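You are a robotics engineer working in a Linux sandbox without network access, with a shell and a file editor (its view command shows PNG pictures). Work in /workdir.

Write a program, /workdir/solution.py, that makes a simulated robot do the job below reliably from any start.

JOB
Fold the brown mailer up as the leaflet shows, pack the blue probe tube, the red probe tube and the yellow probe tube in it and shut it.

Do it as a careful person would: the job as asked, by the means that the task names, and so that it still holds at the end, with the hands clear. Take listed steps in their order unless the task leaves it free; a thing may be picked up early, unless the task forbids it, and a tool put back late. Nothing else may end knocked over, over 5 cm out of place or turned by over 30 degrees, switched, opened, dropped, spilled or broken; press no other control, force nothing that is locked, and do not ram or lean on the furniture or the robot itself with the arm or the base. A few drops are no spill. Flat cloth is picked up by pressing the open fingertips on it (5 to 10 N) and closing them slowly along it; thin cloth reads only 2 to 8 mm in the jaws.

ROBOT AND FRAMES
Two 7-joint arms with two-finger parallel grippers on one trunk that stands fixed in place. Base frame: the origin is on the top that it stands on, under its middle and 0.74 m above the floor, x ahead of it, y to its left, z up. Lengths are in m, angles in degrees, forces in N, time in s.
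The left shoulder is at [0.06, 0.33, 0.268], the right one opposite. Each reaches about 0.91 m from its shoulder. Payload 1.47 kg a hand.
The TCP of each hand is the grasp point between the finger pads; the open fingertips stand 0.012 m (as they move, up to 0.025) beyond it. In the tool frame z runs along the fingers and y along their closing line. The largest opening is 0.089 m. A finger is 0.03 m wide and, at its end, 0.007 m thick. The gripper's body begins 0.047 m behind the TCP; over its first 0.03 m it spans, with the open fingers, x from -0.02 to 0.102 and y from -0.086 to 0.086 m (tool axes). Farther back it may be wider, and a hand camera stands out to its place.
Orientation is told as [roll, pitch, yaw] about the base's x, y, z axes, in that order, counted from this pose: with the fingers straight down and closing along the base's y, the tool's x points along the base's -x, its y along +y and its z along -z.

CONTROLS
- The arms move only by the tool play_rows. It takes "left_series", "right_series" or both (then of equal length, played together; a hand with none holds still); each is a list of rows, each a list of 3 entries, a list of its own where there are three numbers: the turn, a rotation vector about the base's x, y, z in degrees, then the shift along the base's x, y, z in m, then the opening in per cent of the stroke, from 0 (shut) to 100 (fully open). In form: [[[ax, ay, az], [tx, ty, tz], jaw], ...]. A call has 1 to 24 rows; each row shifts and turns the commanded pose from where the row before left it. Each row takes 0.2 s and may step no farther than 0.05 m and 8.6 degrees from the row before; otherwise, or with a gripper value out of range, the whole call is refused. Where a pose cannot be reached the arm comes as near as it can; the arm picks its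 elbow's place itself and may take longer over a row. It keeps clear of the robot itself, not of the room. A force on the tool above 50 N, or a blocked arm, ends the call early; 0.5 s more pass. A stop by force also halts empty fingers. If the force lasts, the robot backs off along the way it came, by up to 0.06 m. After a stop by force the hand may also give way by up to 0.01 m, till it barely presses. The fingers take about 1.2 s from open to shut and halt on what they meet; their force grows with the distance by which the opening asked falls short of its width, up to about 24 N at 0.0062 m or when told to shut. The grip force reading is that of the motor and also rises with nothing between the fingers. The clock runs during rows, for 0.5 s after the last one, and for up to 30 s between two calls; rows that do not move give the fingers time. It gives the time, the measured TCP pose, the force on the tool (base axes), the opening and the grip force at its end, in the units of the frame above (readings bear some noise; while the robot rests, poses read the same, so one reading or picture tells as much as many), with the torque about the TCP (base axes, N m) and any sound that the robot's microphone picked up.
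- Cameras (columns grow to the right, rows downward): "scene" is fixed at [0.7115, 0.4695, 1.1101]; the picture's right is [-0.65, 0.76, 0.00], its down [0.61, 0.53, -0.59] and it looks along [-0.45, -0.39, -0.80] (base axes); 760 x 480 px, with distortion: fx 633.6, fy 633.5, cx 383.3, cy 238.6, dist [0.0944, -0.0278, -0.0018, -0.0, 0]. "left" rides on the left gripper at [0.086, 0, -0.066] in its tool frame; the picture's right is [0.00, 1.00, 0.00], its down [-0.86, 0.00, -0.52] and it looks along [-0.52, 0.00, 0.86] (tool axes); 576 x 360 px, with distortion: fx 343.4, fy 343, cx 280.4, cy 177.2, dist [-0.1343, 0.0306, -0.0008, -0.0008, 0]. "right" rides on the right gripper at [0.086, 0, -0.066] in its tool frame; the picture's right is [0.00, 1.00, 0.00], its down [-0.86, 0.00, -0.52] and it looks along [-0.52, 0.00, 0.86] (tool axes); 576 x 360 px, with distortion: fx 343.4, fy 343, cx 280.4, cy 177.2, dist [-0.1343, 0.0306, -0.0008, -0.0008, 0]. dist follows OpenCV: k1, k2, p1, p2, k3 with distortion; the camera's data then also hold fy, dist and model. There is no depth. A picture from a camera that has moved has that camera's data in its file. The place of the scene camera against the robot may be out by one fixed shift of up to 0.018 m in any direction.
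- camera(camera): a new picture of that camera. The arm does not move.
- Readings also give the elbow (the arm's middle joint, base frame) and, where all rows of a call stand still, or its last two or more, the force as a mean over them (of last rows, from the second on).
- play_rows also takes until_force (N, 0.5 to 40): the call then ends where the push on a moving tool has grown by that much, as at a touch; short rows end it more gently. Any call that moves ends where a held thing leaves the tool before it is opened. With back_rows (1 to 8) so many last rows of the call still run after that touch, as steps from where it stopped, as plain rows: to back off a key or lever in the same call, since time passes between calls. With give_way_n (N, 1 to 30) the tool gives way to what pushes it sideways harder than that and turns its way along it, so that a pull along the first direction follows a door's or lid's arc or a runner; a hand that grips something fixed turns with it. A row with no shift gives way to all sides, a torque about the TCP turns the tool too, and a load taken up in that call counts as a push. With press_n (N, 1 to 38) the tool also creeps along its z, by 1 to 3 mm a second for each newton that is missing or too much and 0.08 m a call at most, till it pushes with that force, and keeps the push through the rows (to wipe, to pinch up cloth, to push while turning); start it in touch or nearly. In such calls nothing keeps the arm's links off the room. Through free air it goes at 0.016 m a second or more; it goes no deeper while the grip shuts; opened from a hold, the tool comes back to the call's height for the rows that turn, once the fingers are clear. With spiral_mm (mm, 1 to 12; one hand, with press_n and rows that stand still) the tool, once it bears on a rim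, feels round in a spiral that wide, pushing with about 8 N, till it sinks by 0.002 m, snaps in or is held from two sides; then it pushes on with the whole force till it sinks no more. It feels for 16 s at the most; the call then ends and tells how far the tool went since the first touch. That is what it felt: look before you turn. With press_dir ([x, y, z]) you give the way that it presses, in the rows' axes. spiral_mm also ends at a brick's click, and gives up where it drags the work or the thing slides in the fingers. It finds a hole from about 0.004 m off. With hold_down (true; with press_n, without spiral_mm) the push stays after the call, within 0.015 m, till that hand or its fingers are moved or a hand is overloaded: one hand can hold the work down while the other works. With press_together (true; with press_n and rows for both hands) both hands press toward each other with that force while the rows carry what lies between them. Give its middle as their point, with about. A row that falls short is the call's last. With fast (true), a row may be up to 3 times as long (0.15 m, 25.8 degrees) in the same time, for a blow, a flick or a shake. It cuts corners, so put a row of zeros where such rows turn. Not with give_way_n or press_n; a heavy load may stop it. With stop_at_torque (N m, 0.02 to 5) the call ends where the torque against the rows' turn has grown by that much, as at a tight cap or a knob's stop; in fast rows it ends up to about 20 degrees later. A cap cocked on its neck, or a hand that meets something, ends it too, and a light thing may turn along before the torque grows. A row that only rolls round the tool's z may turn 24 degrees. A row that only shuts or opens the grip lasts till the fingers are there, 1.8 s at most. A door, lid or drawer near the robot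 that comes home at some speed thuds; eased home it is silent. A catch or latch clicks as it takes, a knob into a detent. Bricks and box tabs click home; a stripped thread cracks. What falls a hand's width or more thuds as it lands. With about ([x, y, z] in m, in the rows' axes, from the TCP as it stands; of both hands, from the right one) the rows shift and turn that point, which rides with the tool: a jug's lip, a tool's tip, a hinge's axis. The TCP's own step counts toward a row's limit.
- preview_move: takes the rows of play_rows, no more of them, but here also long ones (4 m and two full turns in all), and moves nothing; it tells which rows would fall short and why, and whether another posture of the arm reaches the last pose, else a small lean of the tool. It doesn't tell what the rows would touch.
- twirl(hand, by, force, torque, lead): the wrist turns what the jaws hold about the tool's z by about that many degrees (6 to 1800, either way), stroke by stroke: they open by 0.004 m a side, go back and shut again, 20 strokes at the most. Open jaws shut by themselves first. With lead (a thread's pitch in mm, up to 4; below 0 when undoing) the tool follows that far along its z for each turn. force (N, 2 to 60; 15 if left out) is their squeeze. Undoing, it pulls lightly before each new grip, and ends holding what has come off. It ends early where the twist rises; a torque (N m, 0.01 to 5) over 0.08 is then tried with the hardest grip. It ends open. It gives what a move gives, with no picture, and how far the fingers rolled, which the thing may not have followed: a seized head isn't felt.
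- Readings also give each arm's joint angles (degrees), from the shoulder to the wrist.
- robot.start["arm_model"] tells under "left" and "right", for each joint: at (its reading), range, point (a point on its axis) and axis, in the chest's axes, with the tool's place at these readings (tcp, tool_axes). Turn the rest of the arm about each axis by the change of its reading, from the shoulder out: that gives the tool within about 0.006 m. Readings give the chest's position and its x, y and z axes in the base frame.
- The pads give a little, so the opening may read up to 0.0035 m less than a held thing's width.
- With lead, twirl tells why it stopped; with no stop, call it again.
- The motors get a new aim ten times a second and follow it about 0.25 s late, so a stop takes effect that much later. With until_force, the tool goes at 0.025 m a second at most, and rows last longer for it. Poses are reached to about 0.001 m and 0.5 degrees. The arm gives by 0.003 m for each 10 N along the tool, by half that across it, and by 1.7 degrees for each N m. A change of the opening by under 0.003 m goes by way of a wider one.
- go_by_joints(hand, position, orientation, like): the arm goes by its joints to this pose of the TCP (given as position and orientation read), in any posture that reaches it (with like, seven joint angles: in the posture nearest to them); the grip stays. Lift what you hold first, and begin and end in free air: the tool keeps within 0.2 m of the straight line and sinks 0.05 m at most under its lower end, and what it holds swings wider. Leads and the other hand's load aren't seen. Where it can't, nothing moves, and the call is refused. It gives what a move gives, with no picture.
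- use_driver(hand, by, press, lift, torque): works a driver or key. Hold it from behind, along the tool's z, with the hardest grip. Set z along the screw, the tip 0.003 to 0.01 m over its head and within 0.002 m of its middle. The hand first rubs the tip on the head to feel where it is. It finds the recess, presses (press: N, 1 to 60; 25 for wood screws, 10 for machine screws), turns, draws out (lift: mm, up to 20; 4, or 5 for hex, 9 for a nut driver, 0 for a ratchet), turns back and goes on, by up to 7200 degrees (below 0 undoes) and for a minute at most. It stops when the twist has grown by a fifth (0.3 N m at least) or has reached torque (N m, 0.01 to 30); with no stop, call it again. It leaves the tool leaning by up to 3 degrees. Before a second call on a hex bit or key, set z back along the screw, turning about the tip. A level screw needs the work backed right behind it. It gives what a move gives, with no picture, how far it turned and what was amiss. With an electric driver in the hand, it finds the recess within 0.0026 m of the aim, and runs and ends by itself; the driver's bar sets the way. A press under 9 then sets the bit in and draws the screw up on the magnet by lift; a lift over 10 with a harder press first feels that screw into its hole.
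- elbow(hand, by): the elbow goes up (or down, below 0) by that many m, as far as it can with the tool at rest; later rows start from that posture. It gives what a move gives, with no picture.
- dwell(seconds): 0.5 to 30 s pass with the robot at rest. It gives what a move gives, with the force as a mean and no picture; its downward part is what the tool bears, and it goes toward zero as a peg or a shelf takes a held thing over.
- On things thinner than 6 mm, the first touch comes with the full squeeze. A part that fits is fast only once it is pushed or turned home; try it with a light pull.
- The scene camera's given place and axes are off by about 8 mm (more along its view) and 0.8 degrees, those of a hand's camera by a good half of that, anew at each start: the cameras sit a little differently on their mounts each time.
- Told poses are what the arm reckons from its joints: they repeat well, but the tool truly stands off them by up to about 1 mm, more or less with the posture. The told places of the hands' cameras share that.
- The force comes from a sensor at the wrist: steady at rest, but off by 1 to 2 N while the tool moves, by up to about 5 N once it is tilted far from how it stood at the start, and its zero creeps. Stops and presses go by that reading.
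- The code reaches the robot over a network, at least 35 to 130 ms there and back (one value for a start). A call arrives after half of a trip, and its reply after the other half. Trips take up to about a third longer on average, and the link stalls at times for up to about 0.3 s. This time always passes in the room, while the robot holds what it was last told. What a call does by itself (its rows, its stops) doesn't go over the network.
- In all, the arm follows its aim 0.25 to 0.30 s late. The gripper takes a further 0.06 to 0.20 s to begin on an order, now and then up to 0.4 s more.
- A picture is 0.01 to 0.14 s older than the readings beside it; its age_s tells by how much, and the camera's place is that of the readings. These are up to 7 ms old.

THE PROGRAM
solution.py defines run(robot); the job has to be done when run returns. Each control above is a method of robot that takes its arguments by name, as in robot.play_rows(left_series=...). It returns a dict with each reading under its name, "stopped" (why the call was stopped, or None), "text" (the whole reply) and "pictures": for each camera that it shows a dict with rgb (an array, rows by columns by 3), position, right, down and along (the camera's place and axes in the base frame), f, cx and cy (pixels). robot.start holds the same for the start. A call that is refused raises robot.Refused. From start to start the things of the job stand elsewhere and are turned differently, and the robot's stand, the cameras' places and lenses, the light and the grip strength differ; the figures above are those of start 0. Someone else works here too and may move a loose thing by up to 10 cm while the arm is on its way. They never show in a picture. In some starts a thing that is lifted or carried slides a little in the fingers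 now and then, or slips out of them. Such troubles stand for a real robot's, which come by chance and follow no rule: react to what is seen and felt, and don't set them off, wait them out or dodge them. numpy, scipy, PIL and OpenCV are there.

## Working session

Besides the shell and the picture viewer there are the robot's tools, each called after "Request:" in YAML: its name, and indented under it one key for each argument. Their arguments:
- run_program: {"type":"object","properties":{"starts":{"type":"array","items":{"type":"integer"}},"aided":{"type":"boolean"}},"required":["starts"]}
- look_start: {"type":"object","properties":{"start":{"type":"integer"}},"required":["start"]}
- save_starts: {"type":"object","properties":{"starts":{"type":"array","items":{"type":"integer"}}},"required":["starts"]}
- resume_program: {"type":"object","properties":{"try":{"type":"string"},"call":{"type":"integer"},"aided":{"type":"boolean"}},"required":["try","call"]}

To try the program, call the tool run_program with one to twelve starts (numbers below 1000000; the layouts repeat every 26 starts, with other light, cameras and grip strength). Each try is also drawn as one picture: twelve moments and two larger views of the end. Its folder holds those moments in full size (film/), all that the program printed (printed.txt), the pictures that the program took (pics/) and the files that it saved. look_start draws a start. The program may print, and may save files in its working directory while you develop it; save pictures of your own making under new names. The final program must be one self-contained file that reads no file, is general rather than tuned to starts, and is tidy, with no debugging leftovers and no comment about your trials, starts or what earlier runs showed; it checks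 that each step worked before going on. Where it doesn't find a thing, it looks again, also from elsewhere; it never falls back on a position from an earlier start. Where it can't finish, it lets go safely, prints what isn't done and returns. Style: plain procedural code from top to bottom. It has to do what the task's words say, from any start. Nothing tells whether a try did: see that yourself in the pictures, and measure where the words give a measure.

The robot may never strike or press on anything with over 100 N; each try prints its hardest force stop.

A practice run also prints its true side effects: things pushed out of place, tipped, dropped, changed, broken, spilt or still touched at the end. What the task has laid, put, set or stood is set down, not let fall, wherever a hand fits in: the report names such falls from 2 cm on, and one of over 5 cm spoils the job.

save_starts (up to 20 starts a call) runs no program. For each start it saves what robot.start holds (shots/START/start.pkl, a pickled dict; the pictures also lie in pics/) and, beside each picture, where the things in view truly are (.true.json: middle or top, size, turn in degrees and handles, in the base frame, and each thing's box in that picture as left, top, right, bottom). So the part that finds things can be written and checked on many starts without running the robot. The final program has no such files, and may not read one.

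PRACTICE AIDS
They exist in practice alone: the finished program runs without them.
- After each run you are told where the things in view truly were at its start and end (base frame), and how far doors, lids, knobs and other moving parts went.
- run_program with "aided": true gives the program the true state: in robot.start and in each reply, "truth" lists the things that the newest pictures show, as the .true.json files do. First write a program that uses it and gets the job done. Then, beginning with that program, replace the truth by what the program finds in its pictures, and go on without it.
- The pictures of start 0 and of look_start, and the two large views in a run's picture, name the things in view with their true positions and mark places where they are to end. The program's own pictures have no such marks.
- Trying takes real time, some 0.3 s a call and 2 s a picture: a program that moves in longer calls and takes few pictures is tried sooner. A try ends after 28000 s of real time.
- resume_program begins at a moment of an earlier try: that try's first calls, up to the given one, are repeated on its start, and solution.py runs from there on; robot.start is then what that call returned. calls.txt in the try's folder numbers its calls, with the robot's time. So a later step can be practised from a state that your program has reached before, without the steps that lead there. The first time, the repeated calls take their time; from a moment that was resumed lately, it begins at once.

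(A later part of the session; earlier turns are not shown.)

```bash
cd /workdir; cat src/d_steps.py | head -420
```

```text
# ---------------------------------------------------------------- holding and turning the mailer

def hold_down(spot, axes, opening=0.0, force=22.0, x=0.0):
    """Press the mailer on the bench with the right fingertips at spot, and see where it then lies."""
    pose = fingertips(at(*spot), axes, opening, x)
    walls_up = state["folds"]["front"] > 20
    travel("right", moved(pose, UP * max(12, 68 * walls_up - spot[2])), 110 if walls_up else 60)
    touch_down("right", pose)
    press("right", force, stay=True)
    planned = at(*spot)
    look_at_mailer()
    if np.linalg.norm(at(*spot) - planned) > 14:
        raise Trouble("the mailer moved before it was held")


def check_pinch():
    if not 1.5 < opening_of("right") < 6:
        raise Trouble("the front wall is not between the right fingers")


def pinch_front_wall(v):
    """Take the upright front wall between the right fingers."""
    go_to_rest("left")
    u = 49 + 36 / np.tan(np.radians(state["folds"]["front"]))
    pose = (at((49 + u) / 2, v, 46), tool(UP, (0, 1, 0)), 36.0)
    travel("right", moved(pose, UP * 42), 105)
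    if move("right", [pose], step=5, until_force=4):
        raise Trouble("the right hand met something above the front wall")
    set_opening("right", 0)
    check_pinch()


def carry(places, **options):
    """Slide the mailer through places with the right hand, which keeps its place on it."""
    position, axes, opening = pose_of("right")
    origin, frame = box_frame()
    position, axes = frame.T @ (position - origin), frame.T @ axes
    way = [(origin + frame @ position, frame @ axes, opening) for origin, frame in map(box_frame, places)]
    move("right", way, step=22, **options)
    state["place"] = np.array(places[-1], float)


def turn_mailer(wish, yaw, v=0.0, also=None):
    """Bring the mailer to yaw, as near to wish as there is room; also names folds to leave room for."""
    places = plan_turn(wish, yaw, v, {**state["folds"], **(also or {})})
    error = state["place"] - places[-1]
    if np.hypot(*error[:2]) > 20 or abs(error[2]) > 8:
        pinch_front_wall(v)
        for first in range(0, len(places), 7):
            if first % 14 == 0 and 0 < first < len(places) - 3:
                raise_elbow("right")
            carry(places[first:first + 7])
            check_pinch()
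        pose = moved(pose_of("right"), opening=36)
        move("right", [pose] * 3 + [moved(pose, UP * 65)])


# ---------------------------------------------------------------- front and back wall

def wall_pose(wall, reach, v, axes, angle, steep):
    """The closed left fingers behind the front (1) or back (-1) wall, reach from its hinge."""
    (c, s), (ce, se) = cs(angle), cs(max(angle, steep))
    point = at(wall * (49 + reach * c + 1.5 * s - 11 * ce), v, 1.5 + reach * s - 1.5 * c - 11 * se)
    return fingertips(point, axes, x=-16)


def crease_wall(name, pose_at, leave_at, peak, rows):
    """Push a wall over from below, again and farther until it stays nearly upright."""
    for _ in range(3):
        angle = state["folds"][name]
        if angle > 76:
            return
        first = pose_at(max(-4, angle - 30))
        out = moved(first, unit(-first[1][:, 2] * (1, 1, 0)) * 30)
        travel("left", moved(out, UP * 50), 0)
        move("left", [out, first] + [pose_at(a) for a in np.linspace(max(0, angle - 25), peak, rows)])
        wait(4 if name == "front" else 7)
        move("left", leave_at(peak))
        state["folds"][name] = max(angle, 0.54 * peak)
        look_at_mailer()
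        peak = min(peak + 8, 168)
    if state["folds"][name] < 70:
        raise Trouble(f"the {name} wall does not stay up")


def fold_front_wall():
    if state["folds"]["front"] > 76:
        return
    # The hands work on the mailer's right part where it lies far to the left, to keep the arms apart.
    v = np.clip(125 - state["place"][1], -135, 30)

    def finger_gap():
        return min(at(96, v + 35 + half, 0)[0] for half in (-18, 18)) - state["bench front"]

    go_to_rest("left")
    for _ in range(6):
        if finger_gap() > 8:
            break
        # The pressing fingers take the blank along until its front wall overhangs the bench.
        pose = fingertips(at(-10, max(v, -70), 3), tool(UP, (-1, 0, 0)), STROKE)
        travel("right", moved(pose, UP * 15), 70)
        touch_down("right", pose)
        press("right", 8, rows=3)
        carry([state["place"] + (min(1.5 * (15 - finger_gap()), 130), 0, 0)], press_n=8, press_dir=[0, 0, -1])
        lift("right", 35)
        look_at_mailer()
    else:
        raise Trouble("the blank cannot be drawn to the bench's edge")
    watch(["front"])
    hold_down((-30, v, 3), tool(UP, (-1, 0, 0)), STROKE)

    def pose_at(angle):
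        return wall_pose(1, 58.5, v + 35, tool(lean(0, 42), (1, 0, 0)), angle, 48)

    def leave_at(peak):
        return [pose_at(a) for a in np.linspace(peak - 10, 60, 6)] + [moved(pose_at(60), UP * 30, back=60)]

    crease_wall("front", pose_at, leave_at, 156, 20)


def fold_back_wall():
    """The lid and its tuck flap overhang the bench and serve as the lever."""
    if state["folds"]["back"] > 76:
        return
    turn_mailer((265, 150), -90, also={"back": 143})
    watch(["back"])
    hold_down((20, 174, 3), tool(lean(90, 25), (0, 1, 0)), 31, x=16)

    def pose_at(angle, reach=None):
        reach = reach or (np.interp(angle, [95, 125], [207, 58]) if state["folds"]["back"] < 30 else 58)
        return wall_pose(-1, reach, 20, tool(lean(180, 38), (-1, 0, 0)), angle, 52)

    def leave_at(peak):
        way = [pose_at(a, 58) for a in np.linspace(peak - 12, 100, 4)]
        return way + [(at(-200, 20, 100), *way[-1][1:]), (at(-230, 20, 240), *way[-1][1:])]

    crease_wall("back", pose_at, leave_at, 152, 30)


# ---------------------------------------------------------------- ears, side walls and wings

# The places at which one or the other end of the mailer overhangs the bench toward the left hand.
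END_TO_FRONT = {1: ((255, 150), 0), -1: ((235, 125), 205)}
PACKING_PLACE = ((250, 140), 0)
FINGER_CORNERS = np.array([(x, y * half, -z) for x in (-16, 16) for y in (-1, 1) for half, z in ((7, 0), (13, 10), (13, 24))])


def side_tool(side, azimuth, tilt):
    """The left hand leaning out over one end of the mailer, its camera toward the front."""
    return tool(lean(side * azimuth, tilt), lean(side * (azimuth - 90), 90))


def flap_pose(name, u, reach, angle, axes):
    """The closed left fingers on the outer face of an ear or wing; u is a place on its flat hinge."""
    parent, (_, hinge_v), (side, _), _ = PANELS[name]
    turn, shift = panel_frames(state["folds"])[parent]
    flat, inward = along_box(0, side, 0), along_box(*turn[:, 2])
    c, s = cs(angle)
    outer = flat * s - inward * c
    stand_off = CARD / 2 - (FINGER_CORNERS @ axes.T @ outer).min()
    hinge = at(*(turn @ (u, hinge_v, CARD / 2) + shift))
    return fingertips(hinge + (flat * c + inward * s) * reach + outer * stand_off, axes)


def ear_pose(name, angle):
    wall = 1 if name[0] == "front ear" else -1
    azimuth = 90 + wall * np.interp(angle, [0, 90, 160], [-5, 0, 12 if wall > 0 else 25])
    axes = side_tool(name[1], azimuth, np.interp(angle, [0, 90, 160], [58, 50, 40]))
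    u = wall * np.interp(angle, [60, 100, 160], [73, 71, 60])
    return flap_pose(name, u, np.interp(angle, [0, 90], [30, 36]), angle, axes)


def wing_pose(name, angle):
    axes = side_tool(name[1], np.interp(angle, [0, 90, 160], [95, 85, 55]), np.interp(angle, [90, 160], [50, 45]))
    return flap_pose(name, -165, 40, angle, axes)


def crease_flap(name, pose_at, peak):
    """Sweep an ear or wing round to peak and keep it there for a while."""
    start = max(-17, state["folds"][name] - 25)
    first = pose_at(name, start)
    outside = moved(first, back=55)
    move("left", [moved(outside, UP * 45), outside, first] + [pose_at(name, a) for a in np.linspace(start + 5, peak, 14)])
    wait(3)
    move("left", [pose_at(name, a) for a in np.linspace(peak, 80, 5)] + [moved(pose_at(name, 80), UP * 30, back=50)])
    state["folds"][name] = max(state["folds"][name], 88)


def beside(side):
    """Bring the left hand from above to one end of the mailer."""
    travel("left", fingertips(at(0, side * 230, 130), side_tool(side, 90, 45)), 0)


def push_wall_upright(side, wall):
    axes = side_tool(side, 90 - wall * 32, 55)

    def pose_at(angle):
        c, s = cs(angle)
        outer = along_box(wall * s, 0, -c)
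        corners = FINGER_CORNERS[FINGER_CORNERS[:, 2] == 0] @ axes.T
        point = at(wall * (49 + 38 * c), side * 100, 1.5 + 38 * s) + 1.5 * outer
        return fingertips(point - corners[np.argmin(corners @ outer)], axes)

    outside = moved(pose_at(50), along_box(0, side * 70, 20))
    move("left", [outside, pose_at(50), pose_at(75), pose_at(94)], step=15)
    wait(1.5)
    move("left", [pose_at(50), outside])
    name = "front" if wall > 0 else "back"
    state["folds"][name] = max(state["folds"][name], 83)


def hold_floor(side, v=52):
    """Hold the floor, v from its middle toward the far end from side."""
    back = lean(0, 10) if side > 0 else lean(90, 8)
    hold_down((12, -side * v, 3), tool(back, (1, 0, 0)), force=20)


def fold_ears(side):
    ears = [("back ear", side), ("front ear", side)]
    peak = 148 if state["locked"] else 158
    watch(ears)
    for _ in range(4):
        short = [name for name in ears if state["folds"][name] < 70]
        leaning = [wall for wall, name in ((1, "front"), (-1, "back")) if state["folds"][name] < 79]
        if not short and not leaning:
            return
        beside(side)
        for name in short:
            crease_flap(name, ear_pose, peak)
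        if not short:
            for wall in leaning:
                push_wall_upright(side, wall)
        look_at_mailer()
        peak = min(peak + 8, 172)
    if min(state["folds"][name] for name in ears) < 60 or min(state["folds"]["front"], state["folds"]["back"]) < 72:
        raise Trouble("the ears do not stay folded in")


def roll_pose(side, v, z, tilt, opening):
    """The left hand across the side wall, the end of its inner finger's pad at (v, z)."""
    axes = tool(spin((0, 1, 0), 2) @ lean(side * 90, tilt), (1, 0, 0))
    outward = axes[:, 1] * np.sign(axes[:, 1] @ along_box(0, side, 0))
    return fingertips(at(12, side * v, z) + outward * opening / 2, axes, opening)


def way_over_flat_wall():
    """The inner finger raises the outer wall from below and rolls the inner wall over the ears."""
    way = [(230, 60, 30, 45), (265, 20, 30, 45), (262, -30, 35, 45)]
    for angle in np.linspace(-16, 80, 11):
        (c, s), reach = cs(angle), np.interp(angle, [-16, 20, 80], [120, 114, 98])
        way.append((119 + reach * c, 1.5 + reach * s, np.interp(angle, [30, 80], [47, 32]), 45))
    for angle in np.linspace(90, 180, 7):
        c, s = cs(angle)
        way.append((119 + 36 * c + 7 * s, 62 + 36 * s, np.interp(angle, [90, 150, 180], [30, 12, 8]), 45))
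    return way


def way_over_sprung_wall():
    """The outer finger raises a wall that has sprung open, while the inner one passes over it."""
    outer_finger = [(215, 60, 50, 88), (205, 30, 50, 88), (195, 14, 50, 88), (170, 14, 50, 88), (150, 24, 48, 88),
                    (135, 36, 45, 85), (123, 45, 40, 80), (123, 47, 22, 58), (124, 46, 8, 43)]
    return [(v - opening * cs(tilt)[0], z + opening * cs(tilt)[1], tilt, opening) for v, z, tilt, opening in outer_finger]


def roll_side(side):
    """Roll the side wall over the ears and close the fingers on both of its layers."""
    way = way_over_sprung_wall() if state["folds"]["inner wall", side] > 30 else way_over_flat_wall()
    way += [(86, 48, 4, 40), (90, 36, 2, 33), (95, 27, 0, 26), (100, 23, 0, 21), (104, 23, 0, 16), (108, 25, 0, 12)]
    way = [roll_pose(side, *step) for step in way]
    travel("left", moved(way[0], UP * 50), 0)
    move("left", way[:4])
    move("left", way[4:], step=10)
    for rise in (0, 3, 6):
        move("left", [moved(roll_pose(side, 110.5, 27 + rise, 0, 10), opening=0)])
        thickness = opening_of("left")
        if thickness < 11:
            break
    # Sliding down with a light squeeze draws the inner wall's tab into the mouth of its slot.
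    set_opening("left", thickness - 1.8)
    move("left", [moved(pose_of("left"), UP * -13)], step=2, until_force=28)
    set_opening("left", 27)
    lift("left", 115)


def lock_side(side, force):
    """Press on the wall's top, which drives the inner wall's tab into its slot."""
    pose = fingertips(at(8, side * 113, 64), tool(lean(0, 10), (1, 0, 0)))
    if pose_of("left")[0][2] > 150:
        travel("left", moved(pose, along_box(0, side * 70, 70)), 0)
    move("left", [moved(pose, UP * 28)] * 4 + [moved(pose, UP * 9)])
    move("left", [moved(pose, UP * -7)], step=4, until_force=2)
    press("left", force, rows=8)
    move("left", [moved(pose, UP * 28), moved(pose, along_box(0, side * 70, 70))])


def fold_side(side):
    def is_closed():
        return state["folds"]["outer wall", side] > 78 and state["folds"]["inner wall", side] > 82

    turn_mailer(*END_TO_FRONT[side])
    hold_floor(side)
    if state["folds"]["outer wall", side] < 12:
        fold_ears(side)
    parts = [(part, side) for part in SIDE_WALL]
    watch(shapes=[dict(zip(parts, folds)) for folds in ((89.5, 84, 95.5), (48, 43, 60), (33, 46, 66), (25, 4, 4), (0, 0, 0))])
    for force in (31, 31, 38, 38):
        if not is_closed():
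            roll_side(side)
        lock_side(side, force)
        look_at_mailer()
        if is_closed() and state["clicks"] > state["locked"]:
            break
    if not is_closed():
        raise Trouble("the side wall does not stay locked")
    state["locked"] += 1
    state["folds"].update({("front ear", side): 90, ("back ear", side): 90, **state["shapes"][0]})


def fold_wing(side):
    name, peak = ("wing", side), 178 if side > 0 else 172
    if side > 0:
        turn_mailer(*PACKING_PLACE, v=-30)
        hold_floor(side, 35)
    elif pose_of("right")[0][2] > 100:
        turn_mailer(*END_TO_FRONT[side])
        hold_floor(side)
    watch([name])
    for _ in range(3):
        if state["folds"][name] > 82:
            break
        beside(side)
        crease_flap(name, wing_pose, peak)
        look_at_mailer()
        peak = min(peak + 8, 186)
    if not 76 < state["folds"][name] < 108:
        raise Trouble("a wing of the lid does not stay folded in")


# ---------------------------------------------------------------- packing

def grip_pose(tube, along=0.0, tilt=0.0, opening=32.0):
    """The right fingers on either side of a tube's upper half, along from its middle."""
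    axis = lean(tube[2], 90)
    point = np.array([*tube[:2], 10]) + axis * along
    return moved(fingertips(point, tool_axes(lean(tube[2], tilt), axis), TUBE_WIDTH), opening=opening)


def grip_tube(pose, above=18.0):
    travel("right", moved(pose, UP * above), 0)
    if move("right", [pose], step=5, until_force=4):
        raise Trouble("the right hand came down on something beside the tube")
    set_opening("right", 12)
    if not TUBE_WIDTH - 3.5 < opening_of("right") < TUBE_WIDTH + 2.5:
        raise Trouble("no tube is between the right fingers")


def in_easy_reach(tube):
    return (np.linalg.norm(tube[:2] - ARM_BASE["right"]) > 205 and np.linalg.norm(tube[:2]) > 145
            and tube[0] > 90 and tube[1] < state["place"][1] - 130)


def draw_tube_out(colour):
    """Draw a tube by its front end to a free spot where it can be taken by its middle."""
    tube = state["tubes"][colour]
    others = [t for name, t in state["tubes"].items() if name != colour]
    x = min(210, state["bench front"] - 112)

    def room(y):
        points = np.linspace((x - 102, y), (x + 102, y), 12)
        return min([distance_to_tube(points, other).min() for other in others] + [40]) - 0.05 * abs(y + 70)

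    goal = np.array([x, max(np.arange(-120, -10, 10.0), key=room), 0])
    grip_tube(grip_pose(tube, 80, 18))
    held = grip_pose(goal, 80, 18, opening=12)
    move("right", [moved(pose_of("right"), UP * 2), moved(held, UP * 2), held], step=12)
    set_opening("right", 34)
    lift("right", 80)
    state["tubes"][colour] = goal


def over_floor(u, v, z, opening=12.0):
    """The right fingers as they hold a tube lengthwise in the mailer, their ends at (u, v, z)."""
    return moved(fingertips(at(u, v, z), tool(UP, (0, 1, 0)), TUBE_WIDTH), opening=opening)


def lay_tube_in(tube):
    """Carry the gripped tube over the front wall and set it down; one that will not go in is taken back."""
    way = [over_floor(110, 0, 85), over_floor(60, 0, 88), over_floor(15, 0, 85)]
    lift("right", 60)
    move("right", way, step=20)
    if opening_of("right") < TUBE_WIDTH - 3.5:
        raise Trouble("the tube slipped out of the right hand")
    if move("right", [over_floor(15, 0, 22)], step=5, until_force=3):
        back = grip_pose(tube, opening=12)
        move("right", way[::-1] + [moved(back, UP * 50), moved(back, UP * 12)], step=20)
        move("right", [moved(back, UP * -2)], step=4, until_force=1.5)
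        raise Trouble("the tube met something on its way into the mailer")
    move("right", [over_floor(15, 0, 11)], step=4, until_force=1.5)
    set_opening("right", 23)
    lift("right", 110)


def centre_tube(u, v):
    """Shift a tube in the mailer along its length, so that the lid's wings can pass its ends."""
    grip_tube(over_floor(u, 0, 13, 24), 72)
    move("right", [over_floor(u, -v, 13.5)], step=3, until_force=6)
    set_opening("right", 23)
    lift("right", 110)


def shove_tubes_back():
    """With one finger inside the front wall and one outside, push the tubes toward the back wall."""
    axes, opening = tool(UP, (0, 1, 0)), 66.0

    def finger_at(u, z):
        return fingertips(at(u + 7 + opening / 2, 0, z), axes, opening)

    move("right", [finger_at(16, 85), finger_at(31, 78)])
    if move("right", [finger_at(31, 13)], step=5, until_force=4) and pose_of("right")[0][2] > finger_at(31, 18)[0][2]:
```

```bash
cd /workdir; sed -n 420,602p src/d_steps.py; cat src/z_log.py; cat b.sh
```

```text
    if move("right", [finger_at(31, 13)], step=5, until_force=4) and pose_of("right")[0][2] > finger_at(31, 18)[0][2]:
        raise Trouble("the right hand met something in the mailer")
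    move("right", [finger_at(-4.5, 13), finger_at(10, 13), finger_at(20, 90)], step=10)


def fetch_tube(colour):
    if not in_easy_reach(state["tubes"][colour]):
        look_at_tube(colour, lambda tube: moved(grip_pose(tube, 80, 18, 60), UP * 100))
        draw_tube_out(colour)
    look_at_tube(colour, lambda tube: moved(grip_pose(tube, 45, 0, 60), UP * 105))
    grip_tube(grip_pose(state["tubes"][colour]))
    lay_tube_in(state["tubes"][colour])


def pack_tubes():
    for _ in range(14):
        turn_mailer(*PACKING_PLACE)
        go_to_rest("left")
        inside = look_into_mailer()
        state["tubes"] = {colour: tube for colour, tube in state["tubes"].items() if colour not in inside}
        u, v = max(inside.values(), default=(-49, 0))
        if u > 8 and abs(v) > 3.5:
            centre_tube(u, v)
        elif not state["tubes"]:
            return
        elif u > -8:
            shove_tubes_back()
        else:
            fetch_tube(max(state["tubes"], key=lambda colour: state["tubes"][colour][1]))
    raise Trouble("the tubes do not come to lie in the mailer")


# ---------------------------------------------------------------- shutting

def slope(angle):
    """A direction (u, z) that leans from upright toward the front by angle."""
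    return np.array(cs(angle)[::-1])


def lid_point(back, lid, s, tuck=0.0, r=0.0):
    """A point (u, z) on the outer face: s along the lid, then r along its tuck flap.

    back is the back wall's fold, lid the lid's lean from upright and tuck the flap's fold.
    """
    return ((-49, 1.5) + 59 * slope(back - 90) + s * slope(lid) + r * slope(lid + tuck)
            + 1.5 * slope(lid + tuck - 90))


def lid_pose(middle, v, tilt, opening):
    return fingertips(at(middle[0], v, middle[1]), tool(lean(0, tilt), (0, 1, 0)), opening)


def finger_on(point, finger, tilt, opening):
    """The front (1) or rear (-1) left finger with its pad's end at point."""
    return lid_pose(point - finger * opening / 2 * slope(tilt + 90), -20, tilt, opening)


def corner_grip(lid, tuck, s=70, r=27):
    """The left fingers across the fold of lid and tuck flap, which keeps the flap bent in."""
    a, b = lid_point(91, lid, s), lid_point(91, lid, 95, tuck, r)
    return lid_pose((a + b) / 2, -20, np.degrees(np.arctan2(a[1] - b[1], b[0] - a[0])), np.linalg.norm(b - a))


def crease_tuck():
    """Crease the tuck flap lightly: its spring against the front wall is what keeps the lid shut."""
    hinge = (-49, 1.5) + 154 * slope(-5)

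    def astride(tilt, opening, r=20):
        return lid_pose(hinge + r * slope(tilt), 30, tilt, opening)

    turn, shift = panel_frames(state["folds"])["lid"]
    offset = (turn @ (-203, 0, 1.5) + shift)[0] - hinge[0] - 3
    first = moved(astride(30, 62), along_box(offset, 0, 0))
    travel("left", moved(first, UP * 45), 250)
    if move("left", [first], step=5, until_force=5):
        raise Trouble("the left hand came down on the tuck flap")
    move("left", [astride(30, 6)])
    move("left", [astride(tilt, 6) for tilt in np.linspace(35, 100, 12)])
    wait(4)
    move("left", [astride(tilt, 6) for tilt in np.linspace(95, 65, 5)] + [astride(65, 20), astride(65, 20, 75)])
    state["folds"]["tuck"] = 52


def swing_lid_shut():
    def on_flap(lid, tuck, tilt=14, opening=65, r=32):
        return finger_on(lid_point(86, lid, 95, tuck, r), 1, tilt, opening)

    def on_lid(lid, s, tilt, opening):
        return finger_on(lid_point(91, lid, s), -1, tilt, opening)

    first = on_flap(2, min(40, state["folds"]["tuck"] - 12))
    travel("left", moved(first, UP * 30), 250)
    move("left", [first])
    move("left", [on_flap(5, 62), on_flap(9, 80), on_flap(15, 105), on_flap(15, 116, 5, 55, 29), corner_grip(20, 118)], step=10)
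    for grip in ((34, 118), (48, 121), (60, 124), (68, 124, 62, 24), (73, 121, 58, 21)):
        move("left", [corner_grip(*grip)], step=6)
    move("left", [on_lid(74, 58, 20, 38), on_lid(75, 58, 5, 45), on_lid(77, 60, -5, 60)], step=10)
    move("left", [on_lid(84, 68, -5, 60), on_lid(91, 68, -5, 60)], step=4, until_force=20)
    press("left", 14, rows=8)
    wait(5)
    move("left", [moved(pose_of("left"), UP * 12)], step=3)
    state["folds"].update({"tuck": 90, "back": 90})


def lid_is_shut():
    return state["folds"]["lid"] + state["folds"]["back"] > 168


def shut_lid():
    if not lid_is_shut():
        turn_mailer((min(285, state["bench front"] - 65), 40), 90, v=-30)
        hold_down((5, -120.5, 62), tool(lean(-90, 15), (0, -1, 0)), 62, force=26, x=-11)
        watch(["tuck"])
        look_along_lid()
        for _ in range(2):
            if state["folds"]["tuck"] < 30:
                crease_tuck()
                look_along_lid()
        watch(shapes=[{"lid": lid} for lid in (91, 68, 52, 36, 18, 0)])
        swing_lid_shut()
        lift("left", 200)
        look_at_mailer()
    if not lid_is_shut():
        raise Trouble("the lid does not stay shut")
    if pose_of("right")[0][2] < 150:
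        # The side wall that was locked first only seats fully once the other walls stand square.
        lock_side(1, 31)
    go_to_rest("right")
    look_at_mailer()
    if not lid_is_shut():
        raise Trouble("the lid has sprung open again")
    go_to_rest("left")


# ---------------------------------------------------------------- the job

def let_go():
    """Open both hands, draw them back from the work and take them to where they wait."""
    for hand in ("left", "right"):
        pose = moved(pose_of(hand), opening=min(opening_of(hand) + 14, STROKE))
        try:
            move(hand, [pose] * 3 + [moved(pose, back=50)], step=15)
            go_to_rest(hand)
        except Trouble as trouble:
            print("While letting go:", trouble)


def carry_out(name, step):
    """Do a step; after trouble let go, see how the mailer lies and try again. Returns True if it got done."""
    for attempt in range(5):
        try:
            if attempt and "place" in state:
                look_at_mailer()
            step()
            watch()
            return True
        except Trouble as trouble:
            print(f"While {name}: {trouble}.")
            let_go()
    return False


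STEPS = [("finding the mailer and the tubes", survey),
         ("folding the front wall", fold_front_wall),
         ("folding the back wall", fold_back_wall),
         ("folding the first side", lambda: fold_side(1)),
         ("folding the second side", lambda: fold_side(-1)),
         ("folding the first wing", lambda: fold_wing(-1)),
         ("folding the second wing", lambda: fold_wing(1)),
         ("packing the tubes", pack_tubes),
         ("shutting the lid", shut_lid)]


def run(robot):
    state.clear()
    state.update({"robot": robot, "reply": robot.start, "clicks": 0, "locked": 0, "tubes": {},
                  "mounts": {}, "folds": dict.fromkeys(PANELS, 0.0), "left opening": STROKE, "right opening": STROKE})
    watch()
    for k, (name, step) in enumerate(STEPS):
        if not carry_out(name, step):
            print("Not done:", "; ".join(name for name, _ in STEPS[k:]))
            return
    print("The mailer is folded, packed and shut.")


# ======== development logging (uses the truth, where given, only to print errors) ========
import pickle, copy, traceback
NAMES = {'front wall': 'front', 'back wall': 'back', 'lid': 'lid', 'tuck flap': 'tuck'}
for w, sd in (('right', 1), ('left', -1)):
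    for n in ('front ear', 'back ear', 'outer wall', 'wall top', 'inner wall'): NAMES[f'{w} {n}'] = (n, sd)
    NAMES[f'{w} lid wing'] = ('wing', sd)
TRUE = {'folds': dict.fromkeys(PANELS, 0.0), 'tubes': {}, 'seen': set(), 'place': None}
NCALL, NLOOK, SHOWN = [0], [0], {}
def short(k): return k if isinstance(k, str) else ''.join(w[0] for w in k[0].split()) + '+-'[k[1] < 0]
def absorb(r):
    TRUE['seen'] = set()
    for t in r.get('truth', []):
        n = t['name'].replace('brown mailer', '').strip()
        if 'now' in t: TRUE['folds'][NAMES[n]] = t['now']; TRUE['seen'].add(NAMES[n])
        elif n == '': TRUE['place'] = np.array([t['centre'][0] * 1000, t['centre'][1] * 1000, t['yaw']]); TRUE['seen'].add('place')
        elif 'tube' in n: TRUE['tubes'][n.split()[0]] = np.array([t['centre'][0] * 1000, t['centre'][1] * 1000, wrap(t['yaw'], 180), t['centre'][2] * 1000]); TRUE['seen'].add(n.split()[0])
def plain(): return copy.deepcopy({k: v for k, v in state.items() if k not in ('robot', 'reply')})
def say(*a): print('%3.0f c%d' % (state['reply']['time_s'], NCALL[0]), *a)
def ints(v): return ','.join('%.0f' % x for x in v).replace('-0,', '0,')
def take_view(hand):
    r = state['robot'].camera(camera=hand); absorb(r); NLOOK[0] += 1
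    pickle.dump({'pics': [(hand, r['pictures'][hand])], 'prior': plain(), 'call': NCALL[0], 'true': TRUE, 'by': [f.name for f in traceback.extract_stack()[-5:-1]]}, open(f'look{NLOOK[0]:03d}.pkl', 'wb'))
    return make_view(hand, r['pictures'][hand])
LOG = open('log.txt', 'w', buffering=1); _print = print
def say(*a): _print('%3.0f c%d' % (state['reply']['time_s'], NCALL[0]), *a, file=LOG)
def print(*a, **k): _print(*a, **k, file=LOG); ('L_position' in str(a[0])) or _print(*a, **k)
_fit_mailer = fit_mailer
def fit_mailer(view, held=False):
    v, sh = _fit_mailer(view, held)
    p = np.array([v[k] for k in PLACE]); out = [f'L{NLOOK[0]}', ints(p)]
    if np.abs(p - state['place']).max() > 5: out.append('moved ' + ints(p - state['place']))
    if sh < 0.75: out.append('sh%.2f' % sh)
    if 'place' in TRUE['seen']:
        e = p - TRUE['place']; e[2] = wrap(e[2])
        if np.abs(e).max() > 2: out.append('ERR ' + ints(e))
    for k in PANELS:
        bad = k in TRUE['seen'] and abs(v[k] - TRUE['folds'][k]) > 5
        if (abs(v[k] - SHOWN.get(k, 0)) > 3.5 and (k[0] not in SIDE_WALL or v['outer wall', k[1]] < 80)) or (bad and SHOWN.get((k, 't')) != round(TRUE['folds'][k] / 3)):
            out.append(f'{short(k)}={v[k]:.0f}' + (f"/{TRUE['folds'][k]:.0f}" if k in TRUE['seen'] else '')); SHOWN[k] = v[k]; SHOWN[k, 't'] = round(TRUE['folds'][k] / 3)
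    if len(out) > 2: say(*out)
    return v, sh
_fit_tube = fit_tube
def fit_tube(views, colour, place, reach):
    p, sh = _fit_tube(views, colour, place, reach)
    e = p - TRUE['tubes'][colour][:3] if colour in TRUE['tubes'] else 0 * p
    if sh < 0.55 or np.abs(e).max() > 2.5 or (len(views) == 1 and np.abs(p[:2] - place[:2]).max() > 8): say(f'L{NLOOK[0]}', colour, ints(p), 'sh%.2f' % sh, 'err', ints(e))
    return p, sh
_look_into = look_into_mailer
def look_into_mailer():
    r = _look_into(); out = []
    for c, uv in r.items():
        out.append(f'{c[0]}({ints(uv)})')
        if c in TRUE['seen'] and TRUE['place'] is not None:
            o, M = box_frame(TRUE['place']); t = ((np.r_[TRUE['tubes'][c][:2], 0] - o) @ M)[:2]
            if np.abs(t - uv).max() > 2: out[-1] += f'/({ints(t)})'
    if out: say('in', *out)
    return r
_set_opening = set_opening
def set_opening(hand, opening):
    if hand == 'left' and opening < 20: say('thick %.1f' % opening_of('left'))
    _set_opening(hand, opening)
_call = call
def call(control, **a):
    r = _call(control, **a)
    if 'heard' in r['text']: say([l for l in r['text'].split('\n') if 'heard' in l][0], a.get('press_n', ''))
    return r
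_let_go = let_go
def let_go():
    import sys
    t = sys.exc_info()[1]
    if t:
        say('in', *[f.name for f in traceback.extract_tb(t.__traceback__)[1:]])
        print(*[l[:120].replace('left', 'L').replace('right', 'R') for l in state['reply']['text'].split('\n') if l.split(':')[0].split('_')[-1] in ('position',) or 'contact' in l or 'reach' in l], sep='; ')
        for c in ('scene', 'left', 'right'): state['robot'].camera(camera=c)
        FAILS.append(1)
    _let_go()
    if len(FAILS) > MOST_FAILS: raise StopIteration
FAILS = []
class Counting:
    def __init__(s, robot): s.r = robot; s.Refused = robot.Refused
    def __getattr__(s, n):
        def f(**k):
            NCALL[0] += 1; return getattr(s.r, n)(**k)
        return f
def run(robot):
    state.clear()
    state.update({"robot": Counting(robot), "reply": robot.start, "clicks": 0, "locked": 0, "edges": [], "shapes": [{}], "tubes": {},
                  "mounts": {}, "folds": dict.fromkeys(PANELS, 0.0), "left opening": STROKE, "right opening": STROKE})
    first = 0
    if RESUME:
        d = pickle.loads(RESUME); first = d['step']; state.update(d['state']); TRUE.update(d['true']); NCALL[0] = d['call']; SHOWN.update(state['folds'])
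    try:
        for k, (name, step) in list(enumerate(STEPS))[first:LAST]:
            pickle.dump({'step': k, 'state': plain(), 'true': TRUE, 'call': NCALL[0]}, open(f'step{k}.pkl', 'wb'))
            if k == 1: say(ints(state['place']), 'bench', state['bench front'], state['bench left'])
            if not carry_out(name, step): return print('NOT DONE', name)
    except StopIteration:
        return print('GIVEN UP')
    print('done')
MOST_FAILS = 6
#!/bin/bash
# b.sh [last step] [run dir] [resume step]: development build
cd /workdir; cat ${PARTS:-src/a_motion.py src/b_model.py src/c_vision.py src/d_steps.py src/z_log.py} > solution.py
echo "LAST = ${1:-99}" >> solution.py
if [ -n "$2" ]; then python3 -c "
import pickle,glob
f=glob.glob('runs/$2/**/step$3.pkl',recursive=True)[0]; b=open(f,'rb').read()
open('solution.py','a').write('RESUME = %r\n'%b); print('resume at call',pickle.loads(b)['call'])"; else echo "RESUME = None" >> solution.py; fi
python3 -m py_compile solution.py
```

```bash
cd /workdir; cat src/c_vision.py
```

```text
# ---------------------------------------------------------------- pictures

FOCAL, CANVAS = 340.0, (640, 390)
COLOURS = ("blue", "red", "yellow")


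def make_view(hand, picture):
    """A hand camera's picture without its distortion, sorted into materials.

    Each material has a shade that falls off across its edge, a map of where it is and a map of
    what counts as background to it. The bench's green serves to take out the colour cast.
    """
    lens = np.array([[picture["f"], 0, picture["cx"]], [0, picture["fy"], picture["cy"]], [0, 0, 1]])
    ideal = np.array([[FOCAL, 0, CANVAS[0] / 2], [0, FOCAL, CANVAS[1] / 2], [0, 0, 1]])
    source = cv2.initUndistortRectifyMap(lens, np.array(picture["dist"], float), None, ideal, CANVAS, cv2.CV_32FC1)
    rgb = cv2.remap(cv2.GaussianBlur(np.float32(picture["rgb"]), (0, 0), 0.7), *source, cv2.INTER_LINEAR)
    red, green, blue = cv2.split(rgb + 6)
    warm, cool = np.log(red / green), np.log(blue / green)
    bench = (warm < -0.12) & (warm > -0.45) & (cool < -0.02) & (cool > -0.45) & (green > 60)
    if bench.sum() > 2000:
        warm, cool = warm - np.median(warm[bench]) - 0.29, cool - np.median(cool[bench]) - 0.21
    brown = warm + 0.55 * cool
    even = cv2.GaussianBlur(brown, (0, 0), 0.8)
    card = (even > -0.055) & (warm - cool > 0.24) & (cool > -0.9) & (warm < 0.65)
    ground = (even < -0.065) & (cool < -0.1) & (cool > -0.75)
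    view = {"hand": hand, "position": np.array(picture["position"]) * 1000,
            "axes": np.array([picture["right"], picture["down"], picture["along"]]).T,
            "bench": bench & (green > 0.6 * np.median(green[bench])) if bench.any() else bench,
            "label": (np.hypot(warm, cool) < 0.2) & (green > 70),
            "mailer": (brown * green, card, ground)}
    for colour, shade, found in (("blue", blue - red, (cool > 0.2) & (warm < -0.4) & (blue > 50)),
                                 ("red", red - green, (warm > 0.75) & (cool > -0.55) & (red > 45)),
                                 ("yellow", red + green - 2 * blue, (cool < -1.0) & (warm < 0.55) & (red > 60))):
        view[colour] = (shade, found, ~found & (ground | card))
    light = np.log(green)
    grain = np.abs(light - cv2.GaussianBlur(light, (0, 0), 2)) + np.abs(even - cv2.GaussianBlur(even, (0, 0), 2))
    view["grain"] = cv2.GaussianBlur(grain, (0, 0), 1.3)
    return view


def take_view(hand):
    return make_view(hand, state["robot"].camera(camera=hand)["pictures"][hand])


def camera_of(view, values=None):
    """Where the camera truly was: its told place, corrected by how it sits on its mount."""
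    mount = np.array([(values or state["mounts"]).get((view["hand"], k), 0.0) for k in range(6)])
    return (view["position"] + view["axes"] @ mount[:3],
            view["axes"] @ Rotation.from_rotvec(mount[3:], degrees=True).as_matrix())


def project(camera, points):
    local = (points - camera[0]) @ camera[1]
    return FOCAL * local[..., :2] / np.maximum(local[..., 2:], 20) + np.divide(CANVAS, 2)


def read(image, pixels):
    """The image's values at pixels (rows by columns by 2); zero outside of it."""
    return cv2.remap(np.float32(image), np.float32(pixels), None, cv2.INTER_LINEAR)


# ---------------------------------------------------------------- fitting shapes to pictures

def solid(outline, thickness):
    corners = np.array([(*corner, z) for z in (0, thickness) for corner in outline], float)
    return (corners, *rim_samples(outline, 6), thickness)


SOLIDS = {name: solid(panel[3], CARD) for name, panel in PANELS.items()}
SOLIDS["tube"] = solid(np.array([(-1, -1), (1, -1), (1, 1), (-1, 1)]) * (TUBE_WIDTH, TUBE_LENGTH) / 2, TUBE_WIDTH)


def frames_of(thing, values):
    """Turn and shift of each solid of the mailer, or of a tube, in the base frame."""
    origin, axes = box_frame((values["x"], values["y"], values["yaw"]))
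    if thing == "mailer":
        return {name: (axes @ turn, origin + axes @ shift) for name, (turn, shift) in panel_frames(values).items()}
    return {"tube": (axes, origin)}


def placed(frames, owners, points):
    turns, shifts = (np.array(part)[owners] for part in zip(*frames.values()))
    return np.einsum("nij,nj->ni", turns, points) + shifts


def within(polygon, points):
    """Which points lie in a convex polygon."""
    sides, offsets = np.roll(polygon, -1, 0) - polygon, points[:, None] - polygon
    turns = sides[:, 0] * offsets[..., 1] - sides[:, 1] * offsets[..., 0]
    return (turns > 0).all(1) | (turns < 0).all(1)


def silhouette(frames, camera):
    """Points on the outline that the camera sees: their solids, places on those, and normals in the picture."""
    hulls, found = [], []
    for owner, (name, (turn, shift)) in enumerate(frames.items()):
        corners, rim, outward, thickness = SOLIDS[name]
        hulls.append(cv2.convexHull(np.float32(project(camera, corners @ turn.T + shift)))[:, 0])
        eye = (camera[0] - shift) @ turn
        on_top = (eye[2] > thickness / 2) ^ (np.sum((eye - rim) * outward, 1) > 0)
        points = rim * (1, 1, 0) + np.outer(on_top, UP * thickness)
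        pixels = project(camera, points @ turn.T + shift)
        run = project(camera, (points + np.cross(UP, outward)) @ turn.T + shift) - pixels
        length = np.linalg.norm(run, axis=1)
        normals = run[:, ::-1] * (1, -1) / (length[:, None] + 1e-9)
        normals *= np.sign(np.sum(normals * (pixels - hulls[-1].mean(0)), 1))[:, None]
        found.append([part[length > 0.3] for part in (np.full(len(rim), owner), points, pixels, normals)])
    owners, points, pixels, normals = map(np.concatenate, zip(*found))
    free = ~np.any([within(hull, pixels + gap * normals) for hull in hulls for gap in (2, 5)], 0)
    return owners[free], points[free], normals[free]


def search(views, thing, values, reach, step, turns):
    """The place on a grid round that of values where the thing's outline best parts it from the ground."""
    offsets = np.arange(-(reach // step), reach // step + 1) * step
    shifts = np.float32([(x, y, 0) for x in offsets for y in offsets])
    gap, best = 0.7 * step + 1.5, (-np.inf, None)
    for turn in turns:
        frames = frames_of(thing, {**values, "yaw": values["yaw"] + turn})
        score = -0.01 * (np.linalg.norm(shifts, axis=1) + abs(turn))
        for view in views:
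            _, inside, outside = view[thing]
            if thing != "mailer":
                inside = inside + 0.4 * view["label"]
            camera = camera_of(view, values)
            owners, points, normals = (part[::2] for part in silhouette(frames, camera))
            pixels = project(camera, placed(frames, owners, points) + shifts[:, None])
            near, far = pixels - gap * normals, pixels + gap * normals
            score += np.sum(read(inside, near) * read(outside, far) - 0.3 * read(outside, near), 1)
        k = np.argmax(score)
        if score[k] > best[0]:
            best = score[k], {"x": values["x"] + shifts[k, 0], "y": values["y"] + shifts[k, 1], "yaw": values["yaw"] + turn}
    return {**values, **best[1]}


def nearest_edges(material, pixels, normals, reach):
    """How far along each normal the material's edge lies (nan: none), and where one could have been seen."""
    shade, inside, outside = material
    offsets = np.arange(-reach - 3, reach + 3.1, 0.5)
    line = pixels[:, None] + offsets[:, None] * normals[:, None]
    across = normals[:, None, ::-1] * (1, -1)
    shade, inside, outside = (np.mean([read(image, line + k * across) for k in (-2, 0, 2)], 0)
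                              for image in (shade, inside, outside))
    fall = shade[:, 4:-8] - shade[:, 8:-4]
    fall = np.maximum(fall, 0) * (inside[:, :-12] > 0.5) * (outside[:, 12:] > 0.5)
    offsets = offsets[6:-6]
    peak = np.argmax(fall * (1 - 0.5 * (offsets / reach) ** 2), 1)
    weights = fall ** 3 * (np.abs(offsets - offsets[peak, None]) < 1.6)
    found = weights.sum(1) > 1
    distance = np.where(found, weights @ offsets / np.maximum(weights.sum(1), 1), np.nan)
    return distance, np.mean(np.maximum(inside, outside) > 0.5, 1) > 0.85


def refine(views, thing, values, doubts, reaches=(10, 7, 4, 3)):
    """Adjust the values named in doubts until the thing's outline lies on its edges in all views.

    Also returns the share of the visible outline that then lies on an edge.
    """
    keys, spread = list(doubts), np.array(list(doubts.values()), float)
    start, change = values, np.zeros(len(doubts))
    for reach in reaches:
        nudged = [values] + [{**values, key: values.get(key, 0.0) + 0.1} for key in keys]
        frames = [frames_of(thing, each) for each in nudged]
        slopes, distances, open_to_view = [], [], []
        for view in views:
            owners, points, normals = silhouette(frames[0], camera_of(view, values))
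            pixels = np.array([project(camera_of(view, each), placed(frame, owners, points))
                               for each, frame in zip(nudged, frames)])
            distance, visible = nearest_edges(view[thing], pixels[0], normals, reach)
            slopes.append(np.sum((pixels[1:] - pixels[0]) * normals, 2).T / 0.1)
            distances.append(distance)
            open_to_view.append(visible)
        slopes, distances, open_to_view = map(np.concatenate, (slopes, distances, open_to_view))
        found = ~np.isnan(distances)
        slopes, distances, step = slopes[found], distances[found], np.zeros(len(keys))
        for scale in (reach, reach / 2, reach / 3, reach / 4):
            weights = 0.5 / (1 + ((distances - slopes @ step) / scale) ** 2) ** 2
            knowledge = slopes.T * weights @ slopes + np.diag(spread ** -2)
            step = np.linalg.solve(knowledge, slopes.T * weights @ distances - change / spread ** 2)
        change += step
        values = {**start, **{key: start.get(key, 0.0) + delta for key, delta in zip(keys, change)}}
    on_edge = np.sum(np.abs(distances - slopes @ step) < 1.8)
    return values, on_edge / (np.sum(open_to_view | found) + 5)


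def hangs_on(name, other):
    return name is not None and (name == other or hangs_on(PANELS[name][0], other))


def cut_edges(frames, camera, parts):
    """Pixels along the cut edges of the named panels, weighted by how well the camera sees each."""
    flat = {name: cv2.convexHull(np.float32(panel[3]))[:, 0] for name, panel in PANELS.items()}
    points, steps = [], []
    for part in parts:
        (turn, shift), (_, rim, outward, _) = frames[part], SOLIDS[part]
        cut = ~np.any([within(flat[name], (rim + outward)[:, :2]) for name in PANELS if name != part], 0)
        points.append(rim[cut] @ turn.T + shift)
        steps.append(np.cross(UP, outward[cut]) @ turn.T)
    points, steps = np.concatenate(points), np.concatenate(steps)
    pixels = project(camera, points)
    weights = np.minimum(np.linalg.norm(project(camera, points + steps) - pixels, axis=1), 1.5)
    for part, (turn, shift) in frames.items():
        eye, rays = (camera[0] - shift) @ turn, (points - camera[0]) @ turn
        share = (CARD / 2 - eye[2]) / (rays[:, 2] + 1e-9)
        nearer = (share > 0) & ((1 - share) * np.linalg.norm(rays, axis=1) > 5)
        weights *= ~(nearer & within(flat[part], (eye + share[:, None] * rays)[:, :2]))
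    return pixels, weights


def scan_fold(view, values, name, angles):
    """For each angle of a fold, how well the picture shows the cut edges that swing with it."""
    camera, frames = camera_of(view, values), frames_of("mailer", values)
    swinging = [part for part in PANELS if hangs_on(part, name)]
    rest = {part: frame for part, frame in frames.items() if part not in swinging}
    _, card, ground = view["mailer"]
    by_card = cv2.dilate(np.uint8(card), np.ones((5, 5)))
    evidence = by_card * np.minimum(view["grain"] / 0.06, 1) - 0.45 * (by_card | ground)
    # Edges that the other panels account for are no evidence.
    pixels, weights = cut_edges(frames, camera, rest)
    outline = project(camera, placed(rest, *silhouette(rest, camera)[:2]))
    known = np.zeros(card.shape, np.uint8)
    for pixel in np.clip(np.concatenate([pixels[weights > 0], outline]), -99, 999).astype(int):
        cv2.circle(known, pixel.tolist(), 5, 1, -1)
    evidence = np.where(known, np.minimum(evidence, 0), evidence)
    support = []
    for angle in angles:
        pixels, weights = cut_edges(frames_of("mailer", {**values, name: angle}), camera, swinging)
        support.append(np.sum(weights * read(evidence, pixels[None])))
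    return np.array(support)


# ---------------------------------------------------------------- finding the things

PLACE = ("x", "y", "yaw")
SIDE_WALL = ("outer wall", "wall top", "inner wall")


def upright(x, y, z, azimuth=0.0):
    """A pose to look from: the fingers down and open, the camera toward azimuth."""
    return np.array([x, y, z], float), tool_axes(UP, lean(azimuth, 90)), STROKE


def watch(edges=(), shapes=()):
    """Say what the next looks are to find out: folds to tell from their cut edges, or shapes to choose from."""
    state["edges"], state["shapes"] = list(edges), list(shapes) or [{}]


def fit_mailer(view, held=False):
    """The mailer's place and folds in a view, and the share of its outline that bears them out."""
    fits = []
    for rank, shape in enumerate(state["shapes"]):
        values = {**state["mounts"], **state["folds"], **shape, **dict(zip(PLACE, state["place"]))}
        doubts = {name: 2.5 for name in PANELS if values[name] > 20 and name[0] not in SIDE_WALL}
        doubts.update({"lid": 1.0, "tuck": 1.0, **dict.fromkeys(shape, 4.0)})
        doubts.update(zip(PLACE, (0.3, 0.3, 0.1) if held else (8, 8, 4)))
        starts = [values]
        if not held:
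            starts.append(search([view], "mailer", values, 126, 9, np.arange(-40, 41, 4.0)))
            starts = [search([view], "mailer", start, 16, 4, np.arange(-6, 7, 2.0)) for start in starts]
        for far, start in enumerate(starts):
            settled, share = refine([view], "mailer", start, doubts)
            fits.append((share - 0.08 * far - 0.03 * (rank > 0), values, settled, doubts))
    _, values, settled, doubts = max(fits, key=lambda fit: fit[0])
    for name in state["edges"]:
        angles = np.arange(-6, 112, 3.0)
        support = scan_fold(view, settled, name, angles)
        if support.max() > 2:
            settled[name] = values[name] = angles[np.argmax(support)]
    return refine([view], "mailer", {**values, **{key: settled[key] for key in PLACE}}, doubts)


def note_mailer(view, held=False):
    """Note where a view shows the mailer. Returns True if it was seen well, about where it should be."""
    values, share = fit_mailer(view, held)
    if share < (0.25 if held else 0.55):
        return False
    before, state["place"] = state["place"], np.array([values[key] for key in PLACE])
    if np.linalg.norm((state["place"] - before)[:2]) > 35:
        return False
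    state["folds"] = {name: values[name] for name in PANELS}
    return True


def look_at_mailer():
    """Measure the mailer with the left hand's camera, from other places if the first will not do."""
    for dx, dy, z in ((175, -15, 240), (170, -10, 245), (150, 50, 310), (150, -70, 310), (175, -15, 240)):
        x, y, _ = state["place"]
        travel("left", upright(x + dx, y + dy, z), 0 if pose_of("left")[0][0] > x + 140 else 150)
        if note_mailer(take_view("left")):
            return
    raise Trouble("the mailer cannot be made out")


def look_along_lid():
    """Measure the lean of the lid and the fold of its tuck flap while the mailer is held down."""
    travel("left", (at(10, 105, 290), tool(lean(0, 15), (0, 1, 0)), 62.0), 270)
    note_mailer(take_view("left"), held=True)


def look_into_mailer():
    """The places (u, v) of the tubes that lie in the mailer; v is told from a tube's far end."""
    lift("right", 225)
    move("right", [(at(30, 55, 235), tool(UP, (0, 1, 0)), 66.0)], step=48)
    view = take_view("right")
    if not note_mailer(view):
        raise Trouble("the mailer is not where it was left")
    u, v = np.meshgrid(np.arange(-47, 48.0), np.arange(-130, 100.0))
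    origin, axes = box_frame()
    pixels = project(camera_of(view), origin + np.dstack([u, v, 0 * u + CARD + TUBE_WIDTH]) @ axes.T)
    inside = {}
    for colour in COLOURS:
        found = read(view[colour][1], pixels) > 0.5
        rows = found.sum(1) > TUBE_WIDTH / 2
        if rows[v[:, 0] < -60].sum() > 12 and rows[v[:, 0] > 40].sum() > 12:
            inside[colour] = (np.median(u[found & (v > 40)]), v[rows].min() + TUBE_LENGTH / 2)
    return inside


def fit_tube(views, colour, place, reach):
    """The place of a tube that lies within reach of place, and the share of its outline that bears it out."""
    values = {**state["mounts"], "x": place[0], "y": place[1], "yaw": 0.0}
    values = search(views, colour, values, reach, 8, np.arange(-88, 90, 4.0))
    values = search(views, colour, values, 15, 3, np.arange(-4, 5, 2.0))
    values, share = refine(views, colour, values, {"x": 10, "y": 10, "yaw": 5}, (6, 4, 3))
    return np.array([values["x"], values["y"], wrap(values["yaw"], 180)]), share


def views_from(hand, poses):
    views = []
    for pose in poses:
        travel(hand, upright(*pose), 0)
        views.append(take_view(hand))
    return views


def search_for_tube(colour):
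    """Look over the whole bench for a tube."""
    lift("right", 250)
    for x, y in ((370, -100), (370, -260), (390, 40), (280, -140), (400, 170)):
        place, share = fit_tube(views_from("right", [(x, y, 290)]), colour, (x - 160, y), 200)
        if share > 0.38:
            state["tubes"][colour] = place
            return
    raise Trouble(f"the {colour} tube cannot be found")


def look_at_tube(colour, pose_over):
    """Measure a tube from close by, from the pose that pose_over gives for its place."""
    for _ in range(4):
        before = state["tubes"][colour]
        travel("right", pose_over(before), 125)
        place, share = fit_tube([take_view("right")], colour, before, 128)
        if share < 0.38:
            search_for_tube(colour)
            continue
        state["tubes"][colour] = place
        if np.linalg.norm((place - before)[:2]) < 20:
            return
    raise Trouble(f"the {colour} tube cannot be made out")


def bench_edge(view, axis, across):
    """How far the bench reaches along x (axis 0) or y (axis 1), going by the lines at across."""
    along = np.arange(200, 700, 2.0)
    points = np.zeros((len(along), len(across), 3))
    points[..., axis], points[..., 1 - axis] = along[:, None], across
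    on_bench = read(view["bench"], project(camera_of(view), points)).mean(1) > 0.15
    if not on_bench.any():
        raise Trouble("the bench's edge cannot be made out")
    return along[on_bench].max()


def survey():
    """Find the blank, the tubes and the bench's edges; the blank also shows how the cameras sit on the hands."""
    go_to_rest("right")
    go_to_rest("left")
    left = views_from("left", [(270, 30, 250, -90), (420, 110, 220), (440, 240, 260)])
    go_to_rest("left")
    right = views_from("right", [(420, -220, 250), (400, 10, 250), (290, 50, 210, -90), (240, -20, 280, -90),
                                 (260, -170, 280, -90)])
    go_to_rest("right")
    values = {**state["folds"], "x": 240, "y": 190, "yaw": 90}
    values = search([left[0], left[2], right[3]], "mailer", values, 190, 12, np.arange(-180, 180, 6.0))
    values = search(left + right, "mailer", values, 10, 5, np.arange(-4, 5, 2.0))
    mounts = {(hand, k): doubt for hand in REST for k, doubt in enumerate((3, 3, 7, 0.5, 0.5, 0.5))}
    values, share = refine(left + right, "mailer", values, {"x": 20, "y": 20, "yaw": 10, **mounts}, (20, 14, 10, 7, 4, 3, 3))
    if share < 0.8:
        raise Trouble("the views of the blank do not agree")
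    state["mounts"] = {key: values[key] for key in mounts}
    state["bench front"] = bench_edge(right[4], 0, np.arange(-220, -60, 4.0))
    state["bench left"] = bench_edge(left[2], 1, np.arange(50, 290, 4.0))
    for colour in COLOURS:
        state["tubes"][colour], share = fit_tube([right[0], right[1], right[4]], colour, (150, -140), 200)
        if share < 0.25:
            search_for_tube(colour)
    state["place"] = np.array([values[key] for key in PLACE])
```

```bash
cd /workdir; ls runs/055_start65 runs/055_start65/pics | head -120; wc runs/055_start65/log.txt; cat runs/055_start65/printed.txt | cut -c1-220 | tail -30
```

```text
runs/055_start65:
calls.txt
film
film.png
log.txt
look001.pkl
look002.pkl
look003.pkl
look004.pkl
look005.pkl
look006.pkl
look007.pkl
look008.pkl
look009.pkl
look010.pkl
look011.pkl
look012.pkl
look013.pkl
look014.pkl
look015.pkl
look016.pkl
look017.pkl
look018.pkl
look019.pkl
look020.pkl
look021.pkl
look022.pkl
pics
printed.txt
solution.py
step0.pkl
step1.pkl
step2.pkl
step3.pkl
step4.pkl

runs/055_start65/pics:
000_left.json
000_left.png
000_right.json
000_right.png
000_scene.json
000_scene.png
005_left.json
005_left.png
008_left.json
008_left.png
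010_left.json
010_left.png
013_right.json
013_right.png
016_right.json
016_right.png
018_right.json
018_right.png
021_right.json
021_right.png
023_right.json
023_right.png
035_left.json
035_left.png
041_left.json
041_left.png
050_left.json
050_left.png
069_left.json
069_left.png
079_left.json
079_left.png
097_left.json
097_left.png
109_left.json
109_left.png
120_left.json
120_left.png
138_left.json
138_left.png
156_scene.json
156_scene.png
157_left.json
157_left.png
158_right.json
158_right.png
165_left.json
165_left.png
171_scene.json
171_scene.png
172_left.json
172_left.png
173_right.json
173_right.png
180_left.json
180_left.png
182_left.json
182_left.png
187_scene.json
187_scene.png
188_left.json
188_left.png
189_right.json
189_right.png
194_left.json
194_left.png
197_scene.json
197_scene.png
198_left.json
198_left.png
199_right.json
199_right.png
204_left.json
204_left.png
207_scene.json
207_scene.png
208_left.json
208_left.png
209_right.json
209_right.png
  31  380 2458 runs/055_start65/log.txt
While folding the second side: the right hand did not touch down at the expected height.
While folding the second side: the right hand did not touch down at the expected height.
While folding the second side: the right hand could not reach its goal.
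While letting go: the right hand could not reach its goal
While folding the second side: the right hand could not reach its goal.
While letting go: the right hand could not reach its goal
While folding the second side: the right hand could not reach its goal.
While letting go: the right hand could not reach its goal
NOT DONE folding the second side
```

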